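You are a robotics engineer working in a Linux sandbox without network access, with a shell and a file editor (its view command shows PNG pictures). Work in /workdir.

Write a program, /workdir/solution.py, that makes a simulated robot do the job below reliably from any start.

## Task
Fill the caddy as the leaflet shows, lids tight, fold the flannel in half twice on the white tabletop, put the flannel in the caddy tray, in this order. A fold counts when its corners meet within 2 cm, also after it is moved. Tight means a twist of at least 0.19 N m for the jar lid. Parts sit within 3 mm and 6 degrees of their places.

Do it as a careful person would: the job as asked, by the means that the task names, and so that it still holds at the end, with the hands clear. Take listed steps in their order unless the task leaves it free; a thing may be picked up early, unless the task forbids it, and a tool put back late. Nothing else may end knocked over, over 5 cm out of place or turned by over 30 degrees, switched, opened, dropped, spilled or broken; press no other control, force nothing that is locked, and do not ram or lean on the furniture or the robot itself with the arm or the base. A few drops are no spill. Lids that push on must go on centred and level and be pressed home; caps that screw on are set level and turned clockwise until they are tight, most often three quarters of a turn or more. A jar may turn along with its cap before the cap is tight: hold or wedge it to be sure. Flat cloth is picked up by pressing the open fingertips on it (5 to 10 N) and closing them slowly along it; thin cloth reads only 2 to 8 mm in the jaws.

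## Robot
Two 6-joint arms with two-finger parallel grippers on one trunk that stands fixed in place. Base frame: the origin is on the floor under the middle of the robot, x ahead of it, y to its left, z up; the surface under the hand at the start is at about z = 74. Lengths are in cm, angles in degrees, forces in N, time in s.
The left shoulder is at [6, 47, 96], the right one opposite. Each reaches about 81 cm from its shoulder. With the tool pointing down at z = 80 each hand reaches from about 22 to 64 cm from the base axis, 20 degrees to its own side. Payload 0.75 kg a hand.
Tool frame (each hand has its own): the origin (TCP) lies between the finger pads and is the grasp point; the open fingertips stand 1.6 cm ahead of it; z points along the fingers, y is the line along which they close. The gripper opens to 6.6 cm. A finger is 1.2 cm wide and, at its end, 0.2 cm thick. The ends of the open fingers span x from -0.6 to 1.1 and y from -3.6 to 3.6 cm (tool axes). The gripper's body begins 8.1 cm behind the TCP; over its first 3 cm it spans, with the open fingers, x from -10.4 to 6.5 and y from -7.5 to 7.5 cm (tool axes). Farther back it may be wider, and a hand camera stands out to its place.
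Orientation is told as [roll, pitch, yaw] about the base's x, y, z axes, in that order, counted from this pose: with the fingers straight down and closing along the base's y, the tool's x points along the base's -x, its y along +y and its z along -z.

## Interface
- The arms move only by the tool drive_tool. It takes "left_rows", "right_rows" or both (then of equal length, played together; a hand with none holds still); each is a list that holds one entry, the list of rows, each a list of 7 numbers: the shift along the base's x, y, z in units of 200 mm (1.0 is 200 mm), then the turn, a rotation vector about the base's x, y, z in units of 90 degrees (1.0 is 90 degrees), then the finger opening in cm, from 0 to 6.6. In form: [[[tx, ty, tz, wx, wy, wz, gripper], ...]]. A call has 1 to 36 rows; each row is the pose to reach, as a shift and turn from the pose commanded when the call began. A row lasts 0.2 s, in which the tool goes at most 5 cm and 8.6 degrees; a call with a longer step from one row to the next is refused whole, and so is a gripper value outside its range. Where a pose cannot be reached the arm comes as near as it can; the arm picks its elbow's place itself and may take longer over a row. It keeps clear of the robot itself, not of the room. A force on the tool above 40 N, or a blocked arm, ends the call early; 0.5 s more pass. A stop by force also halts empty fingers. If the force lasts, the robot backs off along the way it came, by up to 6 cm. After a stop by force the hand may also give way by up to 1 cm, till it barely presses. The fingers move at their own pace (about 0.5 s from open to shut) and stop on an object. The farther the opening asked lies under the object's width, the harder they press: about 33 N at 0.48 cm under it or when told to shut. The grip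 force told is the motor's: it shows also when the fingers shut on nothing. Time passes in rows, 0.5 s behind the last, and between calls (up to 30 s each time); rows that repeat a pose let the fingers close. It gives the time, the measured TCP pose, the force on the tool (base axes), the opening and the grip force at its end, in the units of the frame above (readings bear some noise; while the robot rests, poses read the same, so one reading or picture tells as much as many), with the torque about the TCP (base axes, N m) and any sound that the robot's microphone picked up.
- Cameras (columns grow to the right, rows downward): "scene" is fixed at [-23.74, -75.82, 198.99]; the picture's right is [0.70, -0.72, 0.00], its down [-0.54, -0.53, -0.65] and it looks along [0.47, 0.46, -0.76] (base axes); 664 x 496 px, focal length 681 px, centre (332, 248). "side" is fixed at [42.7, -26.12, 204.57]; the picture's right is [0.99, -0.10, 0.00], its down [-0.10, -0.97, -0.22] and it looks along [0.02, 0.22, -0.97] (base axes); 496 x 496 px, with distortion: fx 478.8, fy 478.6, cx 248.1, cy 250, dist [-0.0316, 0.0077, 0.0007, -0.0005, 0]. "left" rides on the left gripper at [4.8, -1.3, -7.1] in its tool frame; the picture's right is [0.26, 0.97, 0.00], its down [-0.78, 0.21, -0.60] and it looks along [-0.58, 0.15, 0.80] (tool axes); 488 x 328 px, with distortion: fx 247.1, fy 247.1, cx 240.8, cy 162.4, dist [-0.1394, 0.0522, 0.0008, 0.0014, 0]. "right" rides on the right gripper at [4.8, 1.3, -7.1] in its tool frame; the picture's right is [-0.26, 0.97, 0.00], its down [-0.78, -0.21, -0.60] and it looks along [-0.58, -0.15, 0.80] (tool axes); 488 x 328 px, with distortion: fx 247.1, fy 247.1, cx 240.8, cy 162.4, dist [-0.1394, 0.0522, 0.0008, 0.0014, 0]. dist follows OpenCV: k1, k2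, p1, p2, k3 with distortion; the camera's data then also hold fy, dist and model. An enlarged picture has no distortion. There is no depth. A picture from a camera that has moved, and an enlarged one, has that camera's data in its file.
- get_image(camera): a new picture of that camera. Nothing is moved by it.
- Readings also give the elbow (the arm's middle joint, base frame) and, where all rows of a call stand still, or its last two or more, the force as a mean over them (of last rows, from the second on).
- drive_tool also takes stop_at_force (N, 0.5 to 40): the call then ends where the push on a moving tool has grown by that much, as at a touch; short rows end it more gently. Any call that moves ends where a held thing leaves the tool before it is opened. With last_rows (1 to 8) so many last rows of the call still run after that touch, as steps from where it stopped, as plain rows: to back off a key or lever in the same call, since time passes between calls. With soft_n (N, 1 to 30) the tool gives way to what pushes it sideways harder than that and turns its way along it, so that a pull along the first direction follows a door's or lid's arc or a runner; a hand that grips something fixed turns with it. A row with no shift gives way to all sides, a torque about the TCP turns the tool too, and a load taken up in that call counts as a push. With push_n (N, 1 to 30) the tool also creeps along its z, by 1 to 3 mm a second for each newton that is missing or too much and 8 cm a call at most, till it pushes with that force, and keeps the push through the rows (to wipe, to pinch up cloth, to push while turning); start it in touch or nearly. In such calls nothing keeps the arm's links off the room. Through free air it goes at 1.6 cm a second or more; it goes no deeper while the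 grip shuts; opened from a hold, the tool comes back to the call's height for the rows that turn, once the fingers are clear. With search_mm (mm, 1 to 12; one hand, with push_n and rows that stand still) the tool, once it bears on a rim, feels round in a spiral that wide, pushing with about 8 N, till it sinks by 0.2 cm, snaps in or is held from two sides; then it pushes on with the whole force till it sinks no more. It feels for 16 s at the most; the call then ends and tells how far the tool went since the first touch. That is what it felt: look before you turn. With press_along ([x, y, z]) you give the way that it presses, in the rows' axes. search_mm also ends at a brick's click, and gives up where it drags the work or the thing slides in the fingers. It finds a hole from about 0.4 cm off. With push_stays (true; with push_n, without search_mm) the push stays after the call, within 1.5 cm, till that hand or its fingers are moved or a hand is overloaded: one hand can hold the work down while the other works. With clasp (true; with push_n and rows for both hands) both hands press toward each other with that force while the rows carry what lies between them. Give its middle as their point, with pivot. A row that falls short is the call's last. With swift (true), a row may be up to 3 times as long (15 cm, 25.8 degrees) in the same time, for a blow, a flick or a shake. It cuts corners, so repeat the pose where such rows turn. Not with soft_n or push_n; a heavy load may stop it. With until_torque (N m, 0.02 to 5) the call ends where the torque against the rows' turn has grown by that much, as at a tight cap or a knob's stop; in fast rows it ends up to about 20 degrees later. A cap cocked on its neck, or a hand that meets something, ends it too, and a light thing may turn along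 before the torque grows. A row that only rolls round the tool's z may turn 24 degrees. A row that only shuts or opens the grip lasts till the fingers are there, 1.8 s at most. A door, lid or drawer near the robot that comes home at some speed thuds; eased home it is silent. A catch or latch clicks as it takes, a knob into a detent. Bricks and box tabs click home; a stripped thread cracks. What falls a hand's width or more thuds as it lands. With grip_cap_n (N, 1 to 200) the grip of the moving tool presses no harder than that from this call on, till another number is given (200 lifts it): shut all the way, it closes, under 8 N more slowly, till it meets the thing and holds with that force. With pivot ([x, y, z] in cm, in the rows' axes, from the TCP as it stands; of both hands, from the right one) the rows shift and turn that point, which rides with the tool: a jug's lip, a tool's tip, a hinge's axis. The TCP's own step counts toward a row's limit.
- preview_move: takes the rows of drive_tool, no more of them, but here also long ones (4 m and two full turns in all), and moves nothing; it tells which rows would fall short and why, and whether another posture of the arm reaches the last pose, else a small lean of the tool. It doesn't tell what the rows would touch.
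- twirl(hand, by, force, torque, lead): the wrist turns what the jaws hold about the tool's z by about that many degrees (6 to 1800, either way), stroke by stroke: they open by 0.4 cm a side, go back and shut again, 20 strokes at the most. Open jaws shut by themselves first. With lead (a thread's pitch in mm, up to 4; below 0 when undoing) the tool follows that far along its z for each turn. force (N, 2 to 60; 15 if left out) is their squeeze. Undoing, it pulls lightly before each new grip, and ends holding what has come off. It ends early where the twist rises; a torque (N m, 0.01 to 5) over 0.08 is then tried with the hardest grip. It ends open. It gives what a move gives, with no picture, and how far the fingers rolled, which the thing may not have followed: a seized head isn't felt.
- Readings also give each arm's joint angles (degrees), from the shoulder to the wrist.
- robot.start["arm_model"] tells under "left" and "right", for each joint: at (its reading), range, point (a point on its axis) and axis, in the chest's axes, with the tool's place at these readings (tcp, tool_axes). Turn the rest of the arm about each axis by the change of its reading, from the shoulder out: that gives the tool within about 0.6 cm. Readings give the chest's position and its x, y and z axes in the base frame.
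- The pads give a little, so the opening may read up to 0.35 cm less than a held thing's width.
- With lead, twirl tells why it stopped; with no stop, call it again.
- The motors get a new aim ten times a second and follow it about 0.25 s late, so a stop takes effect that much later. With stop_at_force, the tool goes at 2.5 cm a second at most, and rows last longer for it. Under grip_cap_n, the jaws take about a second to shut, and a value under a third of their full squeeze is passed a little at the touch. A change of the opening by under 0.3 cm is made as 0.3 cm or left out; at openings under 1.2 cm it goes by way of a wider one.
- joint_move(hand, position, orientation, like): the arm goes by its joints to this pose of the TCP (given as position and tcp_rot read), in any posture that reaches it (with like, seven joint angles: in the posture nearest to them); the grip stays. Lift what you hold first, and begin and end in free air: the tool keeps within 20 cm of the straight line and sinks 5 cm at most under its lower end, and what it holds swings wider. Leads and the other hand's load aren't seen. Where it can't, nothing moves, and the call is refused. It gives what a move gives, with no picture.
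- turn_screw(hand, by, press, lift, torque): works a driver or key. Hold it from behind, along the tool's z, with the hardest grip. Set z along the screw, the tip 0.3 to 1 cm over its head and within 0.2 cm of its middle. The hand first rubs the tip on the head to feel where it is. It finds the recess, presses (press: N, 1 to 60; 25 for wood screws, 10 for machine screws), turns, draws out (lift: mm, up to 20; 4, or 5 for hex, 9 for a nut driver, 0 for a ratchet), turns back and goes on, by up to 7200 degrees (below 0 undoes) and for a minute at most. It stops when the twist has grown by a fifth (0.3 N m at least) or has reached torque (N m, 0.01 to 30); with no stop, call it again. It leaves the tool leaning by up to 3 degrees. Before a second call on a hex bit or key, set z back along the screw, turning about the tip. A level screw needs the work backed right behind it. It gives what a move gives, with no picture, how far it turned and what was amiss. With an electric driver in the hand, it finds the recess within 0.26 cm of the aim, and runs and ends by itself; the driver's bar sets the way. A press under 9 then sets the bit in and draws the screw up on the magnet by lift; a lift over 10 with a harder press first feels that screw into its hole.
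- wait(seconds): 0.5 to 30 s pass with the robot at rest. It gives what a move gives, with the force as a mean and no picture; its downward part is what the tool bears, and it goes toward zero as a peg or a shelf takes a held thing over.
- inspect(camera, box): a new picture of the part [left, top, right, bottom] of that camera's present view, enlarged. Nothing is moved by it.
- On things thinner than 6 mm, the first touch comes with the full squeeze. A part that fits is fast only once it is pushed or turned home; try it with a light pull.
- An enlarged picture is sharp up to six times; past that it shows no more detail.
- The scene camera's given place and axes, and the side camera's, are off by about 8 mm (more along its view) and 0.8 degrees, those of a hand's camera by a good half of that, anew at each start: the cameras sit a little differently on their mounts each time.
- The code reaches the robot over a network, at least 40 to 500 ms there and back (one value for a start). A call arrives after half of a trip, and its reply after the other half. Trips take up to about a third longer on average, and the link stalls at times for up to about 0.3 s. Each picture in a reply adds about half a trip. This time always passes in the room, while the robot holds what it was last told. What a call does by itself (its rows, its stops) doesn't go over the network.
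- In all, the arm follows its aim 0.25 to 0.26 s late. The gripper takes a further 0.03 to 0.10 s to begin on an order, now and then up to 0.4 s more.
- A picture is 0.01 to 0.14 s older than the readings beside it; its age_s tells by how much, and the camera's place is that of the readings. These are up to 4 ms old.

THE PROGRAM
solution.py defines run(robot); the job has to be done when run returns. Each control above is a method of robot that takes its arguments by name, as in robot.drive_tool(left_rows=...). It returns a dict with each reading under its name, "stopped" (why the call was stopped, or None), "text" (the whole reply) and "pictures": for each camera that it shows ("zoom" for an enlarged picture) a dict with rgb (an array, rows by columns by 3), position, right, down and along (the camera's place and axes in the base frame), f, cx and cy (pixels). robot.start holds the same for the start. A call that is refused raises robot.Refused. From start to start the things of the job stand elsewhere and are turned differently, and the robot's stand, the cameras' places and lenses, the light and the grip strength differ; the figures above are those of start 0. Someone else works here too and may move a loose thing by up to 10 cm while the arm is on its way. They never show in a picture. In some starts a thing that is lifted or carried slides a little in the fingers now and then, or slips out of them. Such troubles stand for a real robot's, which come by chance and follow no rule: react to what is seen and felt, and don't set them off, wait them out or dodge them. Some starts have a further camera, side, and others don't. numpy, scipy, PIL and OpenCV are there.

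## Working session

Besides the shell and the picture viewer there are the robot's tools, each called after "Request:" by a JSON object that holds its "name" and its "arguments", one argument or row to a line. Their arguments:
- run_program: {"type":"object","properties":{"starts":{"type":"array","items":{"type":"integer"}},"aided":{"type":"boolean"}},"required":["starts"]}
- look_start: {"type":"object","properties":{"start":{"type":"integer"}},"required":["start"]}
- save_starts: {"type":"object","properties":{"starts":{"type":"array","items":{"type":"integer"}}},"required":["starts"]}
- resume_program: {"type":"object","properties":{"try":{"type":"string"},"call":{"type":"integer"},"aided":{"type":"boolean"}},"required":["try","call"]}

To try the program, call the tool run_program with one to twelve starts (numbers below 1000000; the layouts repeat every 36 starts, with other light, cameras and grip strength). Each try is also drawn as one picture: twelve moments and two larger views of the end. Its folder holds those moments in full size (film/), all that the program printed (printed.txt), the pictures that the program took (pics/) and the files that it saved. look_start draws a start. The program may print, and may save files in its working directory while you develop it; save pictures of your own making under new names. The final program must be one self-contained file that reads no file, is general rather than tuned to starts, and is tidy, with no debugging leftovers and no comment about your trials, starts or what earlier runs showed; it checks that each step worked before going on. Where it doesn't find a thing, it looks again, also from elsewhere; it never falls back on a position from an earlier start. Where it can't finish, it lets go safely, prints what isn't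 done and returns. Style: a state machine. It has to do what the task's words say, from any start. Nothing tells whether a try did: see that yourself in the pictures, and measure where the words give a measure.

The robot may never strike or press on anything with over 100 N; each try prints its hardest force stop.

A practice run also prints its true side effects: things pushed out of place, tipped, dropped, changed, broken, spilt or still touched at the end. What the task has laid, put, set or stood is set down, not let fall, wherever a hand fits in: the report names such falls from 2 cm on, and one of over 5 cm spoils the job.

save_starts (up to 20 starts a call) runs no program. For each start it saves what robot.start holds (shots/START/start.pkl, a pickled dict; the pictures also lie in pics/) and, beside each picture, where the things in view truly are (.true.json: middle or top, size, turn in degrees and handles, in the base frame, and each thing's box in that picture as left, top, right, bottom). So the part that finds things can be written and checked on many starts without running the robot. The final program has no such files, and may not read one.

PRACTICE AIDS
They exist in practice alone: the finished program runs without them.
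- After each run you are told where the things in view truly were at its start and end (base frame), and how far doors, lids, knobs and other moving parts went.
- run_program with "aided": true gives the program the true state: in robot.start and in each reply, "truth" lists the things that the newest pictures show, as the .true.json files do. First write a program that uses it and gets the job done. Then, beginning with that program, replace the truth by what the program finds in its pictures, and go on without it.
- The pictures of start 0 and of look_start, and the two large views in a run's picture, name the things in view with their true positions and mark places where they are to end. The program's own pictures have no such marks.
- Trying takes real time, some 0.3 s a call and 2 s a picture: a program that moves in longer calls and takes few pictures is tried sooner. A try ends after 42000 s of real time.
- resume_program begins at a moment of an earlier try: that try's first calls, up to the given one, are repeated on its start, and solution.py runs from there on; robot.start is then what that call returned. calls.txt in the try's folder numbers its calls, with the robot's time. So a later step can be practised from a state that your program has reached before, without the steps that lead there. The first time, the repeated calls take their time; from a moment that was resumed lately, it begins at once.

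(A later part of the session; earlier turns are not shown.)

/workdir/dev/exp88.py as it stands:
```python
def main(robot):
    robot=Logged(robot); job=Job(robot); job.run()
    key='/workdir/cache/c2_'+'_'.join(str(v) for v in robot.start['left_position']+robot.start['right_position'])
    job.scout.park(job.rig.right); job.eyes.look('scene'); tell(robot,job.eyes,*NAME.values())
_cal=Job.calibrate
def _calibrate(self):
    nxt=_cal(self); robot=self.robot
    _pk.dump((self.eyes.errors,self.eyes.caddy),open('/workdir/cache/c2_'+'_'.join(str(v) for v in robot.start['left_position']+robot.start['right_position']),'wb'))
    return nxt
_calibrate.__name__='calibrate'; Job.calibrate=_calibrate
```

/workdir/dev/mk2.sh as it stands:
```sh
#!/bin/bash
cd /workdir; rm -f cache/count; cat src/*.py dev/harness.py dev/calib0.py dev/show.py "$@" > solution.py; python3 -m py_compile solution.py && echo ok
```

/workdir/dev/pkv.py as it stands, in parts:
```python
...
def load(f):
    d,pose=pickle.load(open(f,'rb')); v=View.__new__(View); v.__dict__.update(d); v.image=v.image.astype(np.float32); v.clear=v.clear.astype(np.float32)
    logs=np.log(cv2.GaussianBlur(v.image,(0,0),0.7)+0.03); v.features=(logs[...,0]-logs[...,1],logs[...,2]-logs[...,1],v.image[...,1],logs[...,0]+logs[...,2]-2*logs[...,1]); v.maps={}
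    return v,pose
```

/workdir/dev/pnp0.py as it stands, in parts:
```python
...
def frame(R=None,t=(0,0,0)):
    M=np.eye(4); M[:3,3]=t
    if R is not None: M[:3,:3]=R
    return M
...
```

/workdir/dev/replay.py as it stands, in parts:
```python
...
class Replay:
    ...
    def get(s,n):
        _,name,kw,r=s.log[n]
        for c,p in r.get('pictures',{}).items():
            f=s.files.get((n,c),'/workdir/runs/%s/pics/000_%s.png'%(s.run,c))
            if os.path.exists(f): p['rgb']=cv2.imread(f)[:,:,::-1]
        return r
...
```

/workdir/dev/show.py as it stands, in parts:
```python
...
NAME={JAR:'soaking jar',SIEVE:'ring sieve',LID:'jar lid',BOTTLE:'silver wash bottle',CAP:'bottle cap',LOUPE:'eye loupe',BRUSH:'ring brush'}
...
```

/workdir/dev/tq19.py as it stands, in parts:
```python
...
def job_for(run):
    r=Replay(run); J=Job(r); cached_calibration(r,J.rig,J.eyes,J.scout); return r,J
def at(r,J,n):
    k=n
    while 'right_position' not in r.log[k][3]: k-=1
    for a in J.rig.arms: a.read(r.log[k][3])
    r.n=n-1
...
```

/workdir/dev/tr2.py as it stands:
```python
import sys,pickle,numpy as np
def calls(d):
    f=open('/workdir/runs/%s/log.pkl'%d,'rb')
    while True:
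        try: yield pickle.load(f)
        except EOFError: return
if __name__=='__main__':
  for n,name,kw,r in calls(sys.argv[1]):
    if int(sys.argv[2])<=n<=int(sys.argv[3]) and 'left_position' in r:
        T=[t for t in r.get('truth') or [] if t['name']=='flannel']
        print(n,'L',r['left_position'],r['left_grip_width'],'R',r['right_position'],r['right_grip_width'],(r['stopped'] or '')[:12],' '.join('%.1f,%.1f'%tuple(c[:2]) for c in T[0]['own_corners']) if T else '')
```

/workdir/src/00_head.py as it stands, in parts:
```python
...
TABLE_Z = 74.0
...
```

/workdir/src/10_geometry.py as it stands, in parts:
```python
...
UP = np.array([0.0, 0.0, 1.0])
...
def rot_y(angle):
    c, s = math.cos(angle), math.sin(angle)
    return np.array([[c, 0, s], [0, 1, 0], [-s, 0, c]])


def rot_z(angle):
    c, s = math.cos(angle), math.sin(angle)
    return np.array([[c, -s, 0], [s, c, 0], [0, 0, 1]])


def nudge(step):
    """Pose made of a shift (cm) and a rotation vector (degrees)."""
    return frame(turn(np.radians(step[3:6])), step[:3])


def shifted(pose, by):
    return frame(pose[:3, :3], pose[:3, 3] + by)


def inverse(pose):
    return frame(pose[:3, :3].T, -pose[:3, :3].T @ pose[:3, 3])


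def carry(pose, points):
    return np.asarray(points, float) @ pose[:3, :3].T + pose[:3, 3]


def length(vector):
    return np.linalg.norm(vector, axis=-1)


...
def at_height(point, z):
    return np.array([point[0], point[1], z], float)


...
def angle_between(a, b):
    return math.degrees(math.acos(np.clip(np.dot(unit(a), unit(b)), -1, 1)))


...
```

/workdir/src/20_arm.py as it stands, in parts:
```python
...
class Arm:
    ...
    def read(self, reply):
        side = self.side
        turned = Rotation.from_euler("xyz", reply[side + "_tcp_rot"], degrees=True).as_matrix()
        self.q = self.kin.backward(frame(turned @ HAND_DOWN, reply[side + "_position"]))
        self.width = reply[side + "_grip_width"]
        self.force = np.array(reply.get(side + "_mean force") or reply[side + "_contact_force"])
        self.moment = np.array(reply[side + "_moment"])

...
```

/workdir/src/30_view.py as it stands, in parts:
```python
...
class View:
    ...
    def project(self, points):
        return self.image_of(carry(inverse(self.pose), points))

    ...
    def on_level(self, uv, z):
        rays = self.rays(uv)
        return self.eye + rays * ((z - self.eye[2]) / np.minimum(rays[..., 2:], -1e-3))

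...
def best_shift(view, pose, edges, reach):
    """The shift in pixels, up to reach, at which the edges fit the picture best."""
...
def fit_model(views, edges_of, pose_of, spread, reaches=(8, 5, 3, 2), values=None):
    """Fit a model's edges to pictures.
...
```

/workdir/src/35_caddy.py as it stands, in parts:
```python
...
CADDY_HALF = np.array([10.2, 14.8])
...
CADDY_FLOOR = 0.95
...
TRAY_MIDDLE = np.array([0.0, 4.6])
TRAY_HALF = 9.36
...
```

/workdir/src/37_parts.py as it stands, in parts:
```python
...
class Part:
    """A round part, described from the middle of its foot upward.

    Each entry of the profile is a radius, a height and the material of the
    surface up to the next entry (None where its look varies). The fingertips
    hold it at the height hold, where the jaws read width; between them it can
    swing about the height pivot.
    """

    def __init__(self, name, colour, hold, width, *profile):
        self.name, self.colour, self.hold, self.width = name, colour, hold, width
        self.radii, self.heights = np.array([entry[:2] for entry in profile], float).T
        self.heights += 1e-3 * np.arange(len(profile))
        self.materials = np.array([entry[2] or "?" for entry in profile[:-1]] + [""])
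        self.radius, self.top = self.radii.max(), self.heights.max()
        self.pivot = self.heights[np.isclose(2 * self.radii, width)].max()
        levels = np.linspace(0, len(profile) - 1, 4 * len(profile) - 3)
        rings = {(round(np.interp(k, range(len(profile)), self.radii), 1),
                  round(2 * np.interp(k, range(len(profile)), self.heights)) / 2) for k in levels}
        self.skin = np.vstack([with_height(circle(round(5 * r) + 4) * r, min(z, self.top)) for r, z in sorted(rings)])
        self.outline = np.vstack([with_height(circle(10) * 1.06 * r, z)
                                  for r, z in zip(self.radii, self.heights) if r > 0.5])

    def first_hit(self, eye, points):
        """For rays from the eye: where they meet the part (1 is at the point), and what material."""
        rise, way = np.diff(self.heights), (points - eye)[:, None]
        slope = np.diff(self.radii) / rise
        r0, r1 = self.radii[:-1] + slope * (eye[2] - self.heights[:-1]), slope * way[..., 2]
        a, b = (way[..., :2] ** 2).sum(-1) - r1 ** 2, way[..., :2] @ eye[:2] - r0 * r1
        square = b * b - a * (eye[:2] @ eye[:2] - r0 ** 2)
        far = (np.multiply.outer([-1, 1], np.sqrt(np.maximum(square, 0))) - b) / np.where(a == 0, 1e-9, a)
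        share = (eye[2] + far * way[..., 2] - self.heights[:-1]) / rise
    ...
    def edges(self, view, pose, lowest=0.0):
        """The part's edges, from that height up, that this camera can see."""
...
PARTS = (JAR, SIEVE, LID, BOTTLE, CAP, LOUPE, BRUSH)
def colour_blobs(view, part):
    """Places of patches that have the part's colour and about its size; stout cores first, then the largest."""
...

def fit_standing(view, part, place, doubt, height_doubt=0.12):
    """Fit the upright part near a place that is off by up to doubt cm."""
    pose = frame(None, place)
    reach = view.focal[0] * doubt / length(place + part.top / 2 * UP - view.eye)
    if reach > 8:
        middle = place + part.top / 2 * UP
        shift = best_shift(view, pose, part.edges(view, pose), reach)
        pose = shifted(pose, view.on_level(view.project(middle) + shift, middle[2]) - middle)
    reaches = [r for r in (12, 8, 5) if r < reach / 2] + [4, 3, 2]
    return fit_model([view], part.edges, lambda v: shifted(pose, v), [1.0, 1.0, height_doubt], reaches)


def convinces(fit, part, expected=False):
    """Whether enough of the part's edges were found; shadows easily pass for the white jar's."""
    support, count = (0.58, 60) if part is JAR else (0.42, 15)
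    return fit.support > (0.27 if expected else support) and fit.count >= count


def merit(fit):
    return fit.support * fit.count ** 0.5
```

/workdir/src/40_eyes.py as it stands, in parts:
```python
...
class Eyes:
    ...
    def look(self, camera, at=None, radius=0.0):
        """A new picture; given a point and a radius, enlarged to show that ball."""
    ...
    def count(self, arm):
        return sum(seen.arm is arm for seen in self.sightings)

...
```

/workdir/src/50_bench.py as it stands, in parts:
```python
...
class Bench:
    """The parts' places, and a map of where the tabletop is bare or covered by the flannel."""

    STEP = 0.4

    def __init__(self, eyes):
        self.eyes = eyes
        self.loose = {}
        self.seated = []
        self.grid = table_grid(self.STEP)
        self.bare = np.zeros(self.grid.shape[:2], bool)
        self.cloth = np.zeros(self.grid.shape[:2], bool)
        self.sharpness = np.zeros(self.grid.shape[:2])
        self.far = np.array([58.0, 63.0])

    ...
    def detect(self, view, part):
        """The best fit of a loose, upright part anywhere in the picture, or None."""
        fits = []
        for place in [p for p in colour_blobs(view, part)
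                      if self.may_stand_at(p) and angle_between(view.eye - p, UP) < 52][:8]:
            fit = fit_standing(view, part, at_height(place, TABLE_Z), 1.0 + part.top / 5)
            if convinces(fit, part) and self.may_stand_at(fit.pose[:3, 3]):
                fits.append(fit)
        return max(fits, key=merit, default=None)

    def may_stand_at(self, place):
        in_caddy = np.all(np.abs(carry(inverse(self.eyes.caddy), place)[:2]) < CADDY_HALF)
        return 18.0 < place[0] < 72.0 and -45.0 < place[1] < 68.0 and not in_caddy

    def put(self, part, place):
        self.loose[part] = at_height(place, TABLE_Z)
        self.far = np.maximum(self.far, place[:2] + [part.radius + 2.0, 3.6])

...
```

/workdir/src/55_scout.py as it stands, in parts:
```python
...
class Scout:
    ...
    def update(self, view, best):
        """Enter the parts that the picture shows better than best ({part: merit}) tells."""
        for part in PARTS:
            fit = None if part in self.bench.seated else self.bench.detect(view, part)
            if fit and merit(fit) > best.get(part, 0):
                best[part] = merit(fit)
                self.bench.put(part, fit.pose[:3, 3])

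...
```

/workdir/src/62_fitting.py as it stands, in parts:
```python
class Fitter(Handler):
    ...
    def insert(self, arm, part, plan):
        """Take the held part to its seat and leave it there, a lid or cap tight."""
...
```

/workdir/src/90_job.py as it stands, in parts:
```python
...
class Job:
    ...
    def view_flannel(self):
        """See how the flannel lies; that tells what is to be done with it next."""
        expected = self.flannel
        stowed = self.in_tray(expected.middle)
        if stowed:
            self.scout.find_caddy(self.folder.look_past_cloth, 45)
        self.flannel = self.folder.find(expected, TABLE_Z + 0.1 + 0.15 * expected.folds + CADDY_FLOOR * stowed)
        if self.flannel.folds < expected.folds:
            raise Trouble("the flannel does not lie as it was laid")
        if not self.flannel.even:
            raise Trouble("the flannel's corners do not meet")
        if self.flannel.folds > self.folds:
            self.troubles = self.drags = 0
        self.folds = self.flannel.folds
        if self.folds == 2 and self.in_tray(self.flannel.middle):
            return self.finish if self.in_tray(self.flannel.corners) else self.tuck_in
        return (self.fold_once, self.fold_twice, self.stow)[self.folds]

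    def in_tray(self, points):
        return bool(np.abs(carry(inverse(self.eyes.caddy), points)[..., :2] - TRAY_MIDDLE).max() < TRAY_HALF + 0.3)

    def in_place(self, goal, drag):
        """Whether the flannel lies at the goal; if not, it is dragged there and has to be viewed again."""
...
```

```bash
cd /workdir && cp -r src keep/src_194 && python3 - <<'E'
import re
def sub(f,a,b):
    s=open('src/'+f).read(); assert s.count(a)==1,(f,a,s.count(a)); open('src/'+f,'w').write(s.replace(a,b))
sub('37_parts.py','''    swing about the height pivot.
''','''    swing about the height pivot. lying is its pose on its side, with its middle
    over the origin and its top toward x.
''')
sub('37_parts.py','''                                  for r, z in zip(self.radii, self.heights) if r > 0.5])
''','''                                  for r, z in zip(self.radii, self.heights) if r > 0.5])
        self.middle = self.top / 2 * UP
        self.lying = min(map(self.tipped, range(70, 125)), key=lambda pose: carry(pose, self.middle)[2])

    def tipped(self, degrees):
        """The part's pose where it touches the ground, tipped by that much."""
        rotation = rot_y(math.radians(degrees))
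        lowest = (np.stack([self.radii, self.heights], 1) @ rotation[2, ::2]).min()
        return frame(rotation, at_height(-rotation @ self.middle, -lowest))
''')
sub('37_parts.py','''def fit_standing(view, part, place, doubt, height_doubt=0.12):
    """Fit the upright part near a place that is off by up to doubt cm."""
    pose = frame(None, place)
    reach = view.focal[0] * doubt / length(place + part.top / 2 * UP - view.eye)
    if reach > 8:
        middle = place + part.top / 2 * UP
        shift = best_shift(view, pose, part.edges(view, pose), reach)
        pose = shifted(pose, view.on_level(view.project(middle) + shift, middle[2]) - middle)
    reaches = [r for r in (12, 8, 5) if r < reach / 2] + [4, 3, 2]
    return fit_model([view], part.edges, lambda v: shifted(pose, v), [1.0, 1.0, height_doubt], reaches)
''','''def rough_fit(view, part, pose, doubt):
    """The pose, slid by up to doubt cm to where it suits the picture best, and the reaches for a closer fit."""
    middle = carry(pose, part.middle)
    reach = view.focal[0] * doubt / length(middle - view.eye)
    if reach > 8:
        shift = best_shift(view, pose, part.edges(view, pose), reach)
        pose = shifted(pose, view.on_level(view.project(middle) + shift, middle[2]) - middle)
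    return pose, [r for r in (12, 8, 5) if r < reach / 2] + [4, 3, 2]


def fit_standing(view, part, place, doubt, height_doubt=0.12):
    """Fit the upright part near a place that is off by up to doubt cm."""
    pose, reaches = rough_fit(view, part, frame(None, place), doubt)
    return fit_model([view], part.edges, lambda v: shifted(pose, v), [1.0, 1.0, height_doubt], reaches)


def fit_lying(view, part, place, doubt, way):
    """Fit the part on its side near a place, its top pointing roughly that way."""
    pose, reaches = rough_fit(view, part, frame(rot_z(way), place) @ part.lying, doubt)
    ground = pose @ inverse(part.lying)
    return fit_model([view], part.edges, lambda v: ground @ nudge([*v[:3], 0.0, *v[3:]]) @ part.lying,
                     [1.0, 1.0, 0.12, 1.5, 10.0], reaches[:1] + reaches)


def is_upright(pose):
    return pose[2, 2] > 0.8
''')
E
cat dev/replay.py; ls runs/172_start10053 | head -40; ls runs/172_start10053/pics | grep png | sed -n 40,75p | tr '\n' ' '
```

```text
import sys,json,glob,pickle,numpy as np,cv2,os
sys.path.insert(0,'/workdir/dev')
from tr2 import calls
os.makedirs('/tmp/rp',exist_ok=True); os.chdir('/tmp/rp')
G={}
exec(open('/workdir/solution.py').read(),G)
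class Refused(Exception): pass
class Replay:
    Refused=Refused
    def __init__(s,run):
        s.run=run; s.log=list(calls(run)); s.n=0
        fs=sorted((f for f in glob.glob('/workdir/runs/%s/pics/*.png'%run) if not os.path.basename(f).startswith('000')),key=lambda f:int(os.path.basename(f).split('_')[0]))
        s.files=dict(zip([(n,c) for n,_,_,r in s.log[1:] for c in r.get('pictures',{})],fs))
        s.start=s.get(0)
    def get(s,n):
        _,name,kw,r=s.log[n]
        for c,p in r.get('pictures',{}).items():
            f=s.files.get((n,c),'/workdir/runs/%s/pics/000_%s.png'%(s.run,c))
            if os.path.exists(f): p['rgb']=cv2.imread(f)[:,:,::-1]
        return r
    def __getattr__(s,name):
        def call(**kw):
            s.n+=1
            assert s.log[s.n][1]==name,(s.n,name,s.log[s.n][1])
            return s.get(s.n)
        return call
001_pick_jar.jpg
001_pick_jar.pk
002_hold_jar.jpg
002_hold_jar.pk
003_hold_jar.jpg
003_hold_jar.pk
004_pick_jar.jpg
004_pick_jar.pk
005_hold_jar.jpg
005_hold_jar.pk
006_hold_jar.jpg
006_hold_jar.pk
007_hold_jar.jpg
007_hold_jar.pk
008_caddy_.jpg
008_caddy_.pk
009_done_jar.jpg
009_done_jar.pk
010_caddy_.jpg
010_caddy_.pk
011_pick_sieve.jpg
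011_pick_sieve.pk
012_hold_sieve.jpg
012_hold_sieve.pk
013_hold_sieve.jpg
013_hold_sieve.pk
014_pick_sieve.jpg
014_pick_sieve.pk
015_hold_sieve.jpg
015_hold_sieve.pk
016_trouble_.jpg
016_trouble_.pk
017_trouble_.jpg
017_trouble_.pk
018_trouble_.jpg
018_trouble_.pk
019_pick_sieve.jpg
019_pick_sieve.pk
020_trouble_.jpg
020_trouble_.pk
132_left.png 134_left.png 144_right.png 146_zoom.png 155_right.png 157_left.png 158_right.png 159_scene.png 161_right.png 163_right.png 166_left.png 169_left.png 171_left.png 173_left.png 175_right.png 177_zoom.png 185_left.png 186_right.png 187_scene.png 191_right.png 193_right.png 197_left.png 199_left.png 201_left.png 203_left.png 205_right.png 208_zoom.png 209_left.png 210_right.png 211_scene.png 215_right.png 217_right.png 220_left.png 223_left.png 225_left.png 227_left.png 
```

```bash
cd /workdir && cat > dev/ed.py <<'E'
def sub(f,a,b,n=1):
    s=open('/workdir/src/'+f).read(); assert s.count(a)==n,(f,a,s.count(a)); open('/workdir/src/'+f,'w').write(s.replace(a,b))
E
python3 - <<'E'
import sys; sys.path.insert(0,'/workdir/dev')
from ed import sub
sub('50_bench.py','''    """The parts' places, and a map of where the tabletop is bare or covered by the flannel."""
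''','''    """The parts' places, and a map of where the tabletop is bare or covered by the flannel.

    The part that is astray, after a step went wrong, may also lie on its side or in the tray.
    """
''')
sub('50_bench.py','''        self.seated = []
''','''        self.seated = []
        self.astray = None
        self.lying = {}
''')
sub('50_bench.py','''        """The best fit of a loose, upright part anywhere in the picture, or None."""
        fits = []
        for place in [p for p in colour_blobs(view, part)
                      if self.may_stand_at(p) and angle_between(view.eye - p, UP) < 52][:8]:
            fit = fit_standing(view, part, at_height(place, TABLE_Z), 1.0 + part.top / 5)
            if convinces(fit, part) and self.may_stand_at(fit.pose[:3, 3]):
                fits.append(fit)
        return max(fits, key=merit, default=None)

    def may_stand_at(self, place):
        in_caddy = np.all(np.abs(carry(inverse(self.eyes.caddy), place)[:2]) < CADDY_HALF)
        return 18.0 < place[0] < 72.0 and -45.0 < place[1] < 68.0 and not in_caddy

    def put(self, part, place):
        self.loose[part] = at_height(place, TABLE_Z)
''','''        """The best fit of a loose part anywhere in the picture, or None."""
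        places = [self.under(place) for place in colour_blobs(view, part)
                  if self.may_be_at(part, place) and angle_between(view.eye - place, UP) < 52]
        doubt = 1.0 + part.top / 5
        fits = [fit_standing(view, part, place, doubt) for place in places[:8]]
        if part is self.astray:
            fits += [fit_lying(view, part, place, doubt, way)
                     for place in places[:3] for way in np.radians(np.arange(0, 360, 20))]
        return max((fit for fit in fits if convinces(fit, part) and self.may_be_at(part, fit.pose[:3, 3])),
                   key=merit, default=None)

    def in_tray(self, points):
        return bool(np.abs(carry(inverse(self.eyes.caddy), points)[..., :2] - TRAY_MIDDLE).max() < TRAY_HALF + 0.3)

    def under(self, place):
        return at_height(place, TABLE_Z + CADDY_FLOOR * self.in_tray(place))

    def may_be_at(self, part, place):
        if np.all(np.abs(carry(inverse(self.eyes.caddy), place)[:2]) < CADDY_HALF):
            return part is self.astray and self.in_tray(place)
        return 18.0 < place[0] < 72.0 and -45.0 < place[1] < 68.0

    def enter(self, part, pose):
        """Note the part as it was seen, standing or lying."""
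        self.put(part, carry(pose, part.middle))
        if not is_upright(pose):
            self.lying[part] = pose

    def put(self, part, place):
        self.lying.pop(part, None)
        self.loose[part] = self.under(place)
''')
sub('55_scout.py','self.bench.put(part, fit.pose[:3, 3])','self.bench.enter(part, fit.pose)')
sub('90_job.py','''    def in_tray(self, points):
        return bool(np.abs(carry(inverse(self.eyes.caddy), points)[..., :2] - TRAY_MIDDLE).max() < TRAY_HALF + 0.3)

''','')
sub('90_job.py','self.in_tray(','self.bench.in_tray(',3)
E
grep -n "may_stand_at\|top / 2" src/*.py; dev/mk2.sh dev/exp88.py
cat > dev/tq49.py <<'E'
"""lying against upright fits in the survey pictures of runs"""
import sys,time; sys.path.insert(0,'/workdir/dev')
from tq19 import *
from multiprocessing import Pool
def one(a):
    run,lo,hi=a; r,J=job_for(run); out=[]; B=J.bench
    for n,name,kw,e in r.log[lo:hi]:
        if name!='get_image' or kw['camera'] not in('left','right'): continue
        at(r,J,n); arm=J.eyes.arms[kw['camera']]
        if arm.place[2]<88: continue
        v=J.eyes.look(kw['camera']); T={t['name']:t for t in e.get('truth') or []}
        for part in PARTS:
            t=T.get(NAME[part]); c=np.array(t['centre']) if t else np.array([0,0,0.])
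            if t and (c[2]>80 or not B.may_be_at(part,c)): continue
            places=[B.under(p) for p in colour_blobs(v,part) if (B.may_be_at(part,p) or B.in_tray(p)) and angle_between(v.eye-p,UP)<52]; d=1+part.top/5
            if not places: continue
            t0=time.time()
            U=max((fit_standing(v,part,p,d) for p in places[:8]),key=merit); L=max((fit_lying(v,part,p,d,w) for p in places[:3] for w in np.radians(np.arange(0,360,20))),key=merit)
            out.append((run,n,part.name,t and t.get('tilt'),*[(round(merit(f),1),round(f.support,2),f.count,round(length((carry(f.pose,part.middle)-c)[:2]),1),B.in_tray(f.pose[:3,3])) for f in(U,L)],round(time.time()-t0,1)))
    return out
if __name__=='__main__':
    jobs=[(a.split(':')[0],int(a.split(':')[1]),int(a.split(':')[2])) for a in sys.argv[1:]]
    with Pool(os.cpu_count()) as p: R=sum(p.map(one,jobs),[])
    pickle.dump(R,open('/tmp/tq49.pk','wb'))
E
nproc; time python3 dev/tq49.py 172_start10053:127:145 173_start10061:144:165 188_start10081:30:110 188_start10083:30:110 188_start10086:30:110 188_start10090:30:110; python3 - <<'E'
import pickle
for r in sorted(pickle.load(open('/tmp/tq49.pk','rb')),key=lambda r:r[2]):
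    if r[5][1]>.42 and r[5][2]>=15 and (r[5][0]>.8*r[4][0]) or (r[3] or 0)>20: print(r[0][-5:],*r[1:4],*[' '.join(map(str,x))+' |' for x in r[4:6]],r[6])
E
```

```text
src/37_parts.py:26:        self.middle = self.top / 2 * UP
src/37_parts.py:113:        places = view.on_level(middles[1:], TABLE_Z + part.top / 2)
src/60_handling.py:89:        view = self.eyes.look(arm.side, foot + part.top / 2 * UP, part.radius + part.top / 4 + 1.5)
ok
2
10081 40 brush 0 0.8 0.2 18 59.0 False | 4.2 0.58 53 62.6 False | 1.9
10081 45 brush 0 8.5 0.91 87 0.3 False | 7.8 0.87 81 3.7 False | 1.3
10081 47 brush 0 8.0 0.87 83 0.5 False | 7.8 0.86 81 4.0 False | 1.3
10081 105 brush 0 1.2 0.3 17 59.5 False | 5.0 0.64 61 57.6 False | 1.3
10086 36 brush 0 1.3 0.38 12 51.4 False | 2.1 0.47 19 53.2 False | 0.7
10086 41 brush 0 1.0 0.29 12 54.5 False | 5.8 0.77 57 54.1 False | 0.6
10086 52 brush 0 2.4 0.42 33 20.8 False | 2.5 0.51 23 17.7 False | 0.6
10086 54 brush 0 1.2 0.27 21 54.6 False | 4.8 0.71 46 54.5 False | 0.7
10086 105 brush 0 1.1 0.24 20 54.7 False | 3.5 0.59 36 54.4 False | 0.6
10090 45 brush 0 7.3 0.86 72 0.1 False | 6.6 0.77 72 3.9 False | 1.7
10053 128 cap 0 5.9 1.0 35 0.7 False | 6.5 1.0 42 0.7 False | 0.4
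10053 132 cap 0 7.6 1.0 58 0.2 False | 6.7 0.9 55 0.2 False | 0.2
10053 137 cap 0 6.9 1.0 48 0.8 False | 5.7 0.86 44 0.7 False | 0.3
10053 139 cap 0 7.1 1.0 51 0.8 False | 6.4 0.89 51 0.8 False | 0.4
10061 155 cap 0 7.2 1.0 52 0.5 False | 7.0 0.95 54 0.6 False | 0.3
10061 157 cap 0 6.3 0.94 45 0.5 False | 5.8 0.85 46 0.5 False | 0.3
10081 40 cap 0 5.7 1.0 33 0.5 False | 5.9 1.0 35 0.3 False | 0.2
10081 45 cap 0 7.1 1.0 50 0.2 False | 5.7 0.82 49 0.3 False | 0.3
10081 47 cap 0 7.2 1.0 52 0.4 False | 6.3 0.88 51 0.3 False | 0.4
10081 53 cap 0 4.6 0.96 23 0.6 False | 5.0 1.0 25 0.3 False | 0.4
10081 105 cap 0 5.1 1.0 26 0.6 False | 5.1 1.0 26 0.3 False | 0.3
10083 48 cap 0 7.1 1.0 51 0.2 False | 7.5 1.0 56 0.2 False | 0.3
10083 50 cap 0 6.7 0.98 47 0.1 False | 5.5 0.85 41 0.1 False | 0.3
10083 54 cap 0 4.5 1.0 20 0.7 False | 4.7 1.0 22 0.8 False | 0.4
10086 43 cap 0 0.4 0.16 5 1.1 False | 3.8 0.84 21 0.6 False | 0.2
10086 46 cap 0 7.7 1.0 59 0.2 False | 7.4 1.0 55 0.3 False | 0.2
10086 48 cap 0 7.7 1.0 59 0.3 False | 7.3 1.0 54 0.3 False | 0.2
10086 50 cap 0 6.9 0.98 49 0.2 False | 6.4 0.92 48 0.2 False | 0.3
10086 84 cap 0 7.2 1.0 52 0.2 False | 6.8 0.95 52 0.2 False | 0.4
10090 40 cap 0 7.5 1.0 56 0.4 False | 7.5 1.0 56 0.3 False | 0.2
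10090 45 cap 0 7.1 1.0 50 0.3 False | 6.0 0.87 47 0.3 False | 0.4
10090 47 cap 0 6.9 1.0 48 0.6 False | 6.3 0.92 47 0.7 False | 0.3
10090 72 cap 0 7.3 1.0 54 0.5 False | 7.6 1.0 58 0.4 False | 0.4
10081 42 jar 0 1.3 0.2 40 33.6 False | 3.2 0.55 35 54.3 True | 2.2
10081 47 jar 0 1.3 0.25 27 4.4 False | 4.3 0.74 34 44.2 False | 2.4
10081 51 jar 0 1.3 0.24 30 70.8 False | 2.8 0.53 28 60.6 False | 2.3
10083 34 jar 0 1.1 0.22 25 42.2 False | 2.1 0.49 18 40.0 False | 2.9
10083 41 jar 0 2.5 0.34 54 43.1 False | 4.4 0.73 36 30.3 False | 2.4
10083 43 jar 0 1.4 0.22 42 39.7 False | 4.2 0.56 58 39.6 False | 2.4
10083 46 jar 0 3.6 0.45 63 0.5 False | 5.0 0.62 66 0.9 False | 2.4
10083 48 jar 0 4.5 0.52 74 1.6 False | 6.8 0.76 80 0.5 False | 2.4
10083 50 jar 0 7.3 0.64 127 0.2 False | 5.9 0.75 61 0.7 False | 2.3
10086 36 jar 0 0.4 0.1 16 18.0 False | 1.9 0.45 18 15.9 False | 1.0
10086 43 jar 0 2.1 0.37 32 37.3 False | 4.1 0.54 57 40.4 False | 2.3
10086 46 jar 0 1.8 0.25 49 29.4 False | 3.1 0.53 34 4.7 False | 2.3
10086 48 jar 0 1.8 0.3 38 47.5 False | 3.8 0.52 53 49.7 False | 2.4
10086 50 jar 0 1.0 0.18 34 46.1 False | 2.3 0.47 23 68.4 False | 2.5
10090 40 jar 0 1.2 0.24 24 6.3 False | 3.9 0.65 37 19.7 False | 2.5
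10090 42 jar 0 1.1 0.2 32 15.3 False | 3.9 0.7 31 56.7 False | 2.2
10061 159 lid 0 5.1 1.0 26 0.7 False | 5.0 1.0 25 0.9 False | 0.4
10081 51 lid 0 0.8 0.32 6 0.8 False | 4.5 0.92 24 0.1 False | 0.5
10053 128 loupe 0 4.6 0.9 26 0.8 False | 6.7 0.91 53 1.1 False | 1.7
10053 132 loupe 0 1.5 0.58 7 56.0 False | 3.6 0.78 21 55.8 False | 1.7
10053 139 loupe 0 6.1 0.92 44 1.0 False | 7.6 0.85 79 1.3 False | 1.5
10061 152 loupe 0 1.7 0.39 19 38.3 False | 3.2 0.52 39 54.3 False | 1.5
10061 155 loupe 0 5.0 0.87 33 0.4 False | 6.1 0.85 52 0.1 False | 1.6
10061 157 loupe 0 2.2 1.0 5 17.0 False | 3.3 0.71 22 27.9 False | 1.6
10061 159 loupe 0 4.1 0.73 32 0.6 False | 3.6 0.8 20 2.6 False | 1.5
10061 163 loupe 0 6.9 0.96 52 0.3 False | 6.9 0.82 71 0.3 False | 1.6
10081 40 loupe 0 3.4 0.88 15 0.6 False | 4.5 0.92 24 62.9 True | 1.6
10081 42 loupe 0 2.6 0.83 10 69.0 False | 4.5 0.89 25 71.1 False | 1.5
10081 105 loupe 0 0.7 0.24 8 14.9 False | 2.4 0.49 24 14.8 False | 1.2
10083 41 loupe 0 2.0 1.0 4 1.1 False | 2.4 0.47 25 22.5 False | 1.7
10083 43 loupe 0 1.7 0.39 19 51.7 False | 3.3 0.6 31 51.0 False | 1.6
10083 46 loupe 0 5.0 0.94 29 0.5 False | 4.3 0.86 25 1.2 False | 1.8
10083 48 loupe 0 3.3 0.67 24 0.0 False | 3.8 0.84 21 16.8 False | 1.7
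10083 75 loupe 0 0.9 0.29 9 23.7 False | 3.7 0.61 36 22.4 False | 1.8
10086 32 loupe 0 0.2 0.09 6 62.3 False | 2.2 0.43 25 60.7 False | 1.2
10086 41 loupe 0 2.6 0.83 10 55.7 False | 2.8 0.67 18 56.1 False | 1.8
10086 43 loupe 0 2.1 0.45 22 38.9 False | 3.3 0.65 26 37.5 False | 1.6
10086 46 loupe 0 1.6 0.48 11 51.3 False | 3.9 1.0 15 50.1 False | 1.6
10086 48 loupe 0 6.2 0.92 45 0.4 False | 8.6 0.93 87 0.7 False | 1.7
10086 50 loupe 0 6.4 0.91 50 0.3 False | 6.0 0.74 65 0.4 False | 1.7
10086 54 loupe 0 1.3 0.42 10 50.2 False | 3.4 0.61 30 42.8 False | 1.7
10086 84 loupe 0 6.7 0.93 52 0.2 False | 7.1 0.82 75 0.6 False | 1.6
10086 105 loupe 0 1.0 1.0 1 30.6 False | 2.6 0.52 25 42.3 False | 1.6
10090 40 loupe 0 2.5 0.82 9 0.1 False | 4.3 0.86 25 1.1 False | 1.6
10090 53 loupe 0 4.1 0.83 24 0.5 False | 3.7 0.75 24 21.4 False | 1.7
10090 72 loupe 0 1.6 0.43 13 4.3 False | 3.9 0.9 19 4.5 False | 1.7
10090 84 loupe 0 1.0 0.36 8 46.0 True | 3.9 0.94 17 45.1 True | 0.5
10053 129 sieve 109 2.8 0.52 30 0.5 False | 8.7 0.92 89 0.8 False | 1.4
10053 132 sieve 109 4.2 0.64 44 0.2 False | 7.4 0.98 57 0.7 False | 0.6
10053 134 sieve 109 2.4 0.5 24 0.5 False | 8.1 0.87 87 0.8 False | 1.2
10053 137 sieve 109 4.1 0.79 27 0.7 False | 4.7 0.86 30 0.9 False | 0.6
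10061 145 sieve 107 2.9 0.5 33 1.7 False | 8.1 0.94 75 0.7 False | 1.3
10061 150 sieve 107 1.8 0.35 27 1.3 False | 7.6 1.0 58 0.8 False | 0.6
10061 152 sieve 107 2.4 0.62 15 2.6 False | 4.4 0.67 44 0.8 False | 1.2
10061 155 sieve 107 2.8 0.47 36 1.9 False | 9.1 0.97 89 0.8 False | 1.2
10061 157 sieve 107 1.1 0.24 21 3.8 False | 5.6 0.67 68 0.9 False | 1.0
10061 159 sieve 107 0.3 0.11 8 0.9 False | 5.8 0.77 57 1.0 False | 0.6
10061 163 sieve 107 3.3 0.57 33 2.1 False | 7.5 0.86 75 0.7 False | 1.4
10081 49 sieve 0 5.9 1.0 35 0.4 False | 6.0 1.0 36 0.5 False | 0.6
10083 52 sieve 0 7.2 0.89 66 0.3 False | 7.3 0.89 67 0.9 False | 1.2
10083 54 sieve 0 3.5 0.93 14 0.5 False | 3.9 1.0 15 0.5 False | 0.6
10086 46 sieve 0 3.9 1.0 15 0.2 False | 4.5 1.0 20 0.8 False | 0.6
10086 48 sieve 0 7.8 0.92 71 0.3 False | 7.7 0.96 65 0.7 False | 0.6
10090 45 sieve 0 0.4 0.15 7 3.4 False | 3.6 0.83 19 2.5 False | 0.7
real	2m31.848s
user	4m50.726s
sys	0m0.499s
```

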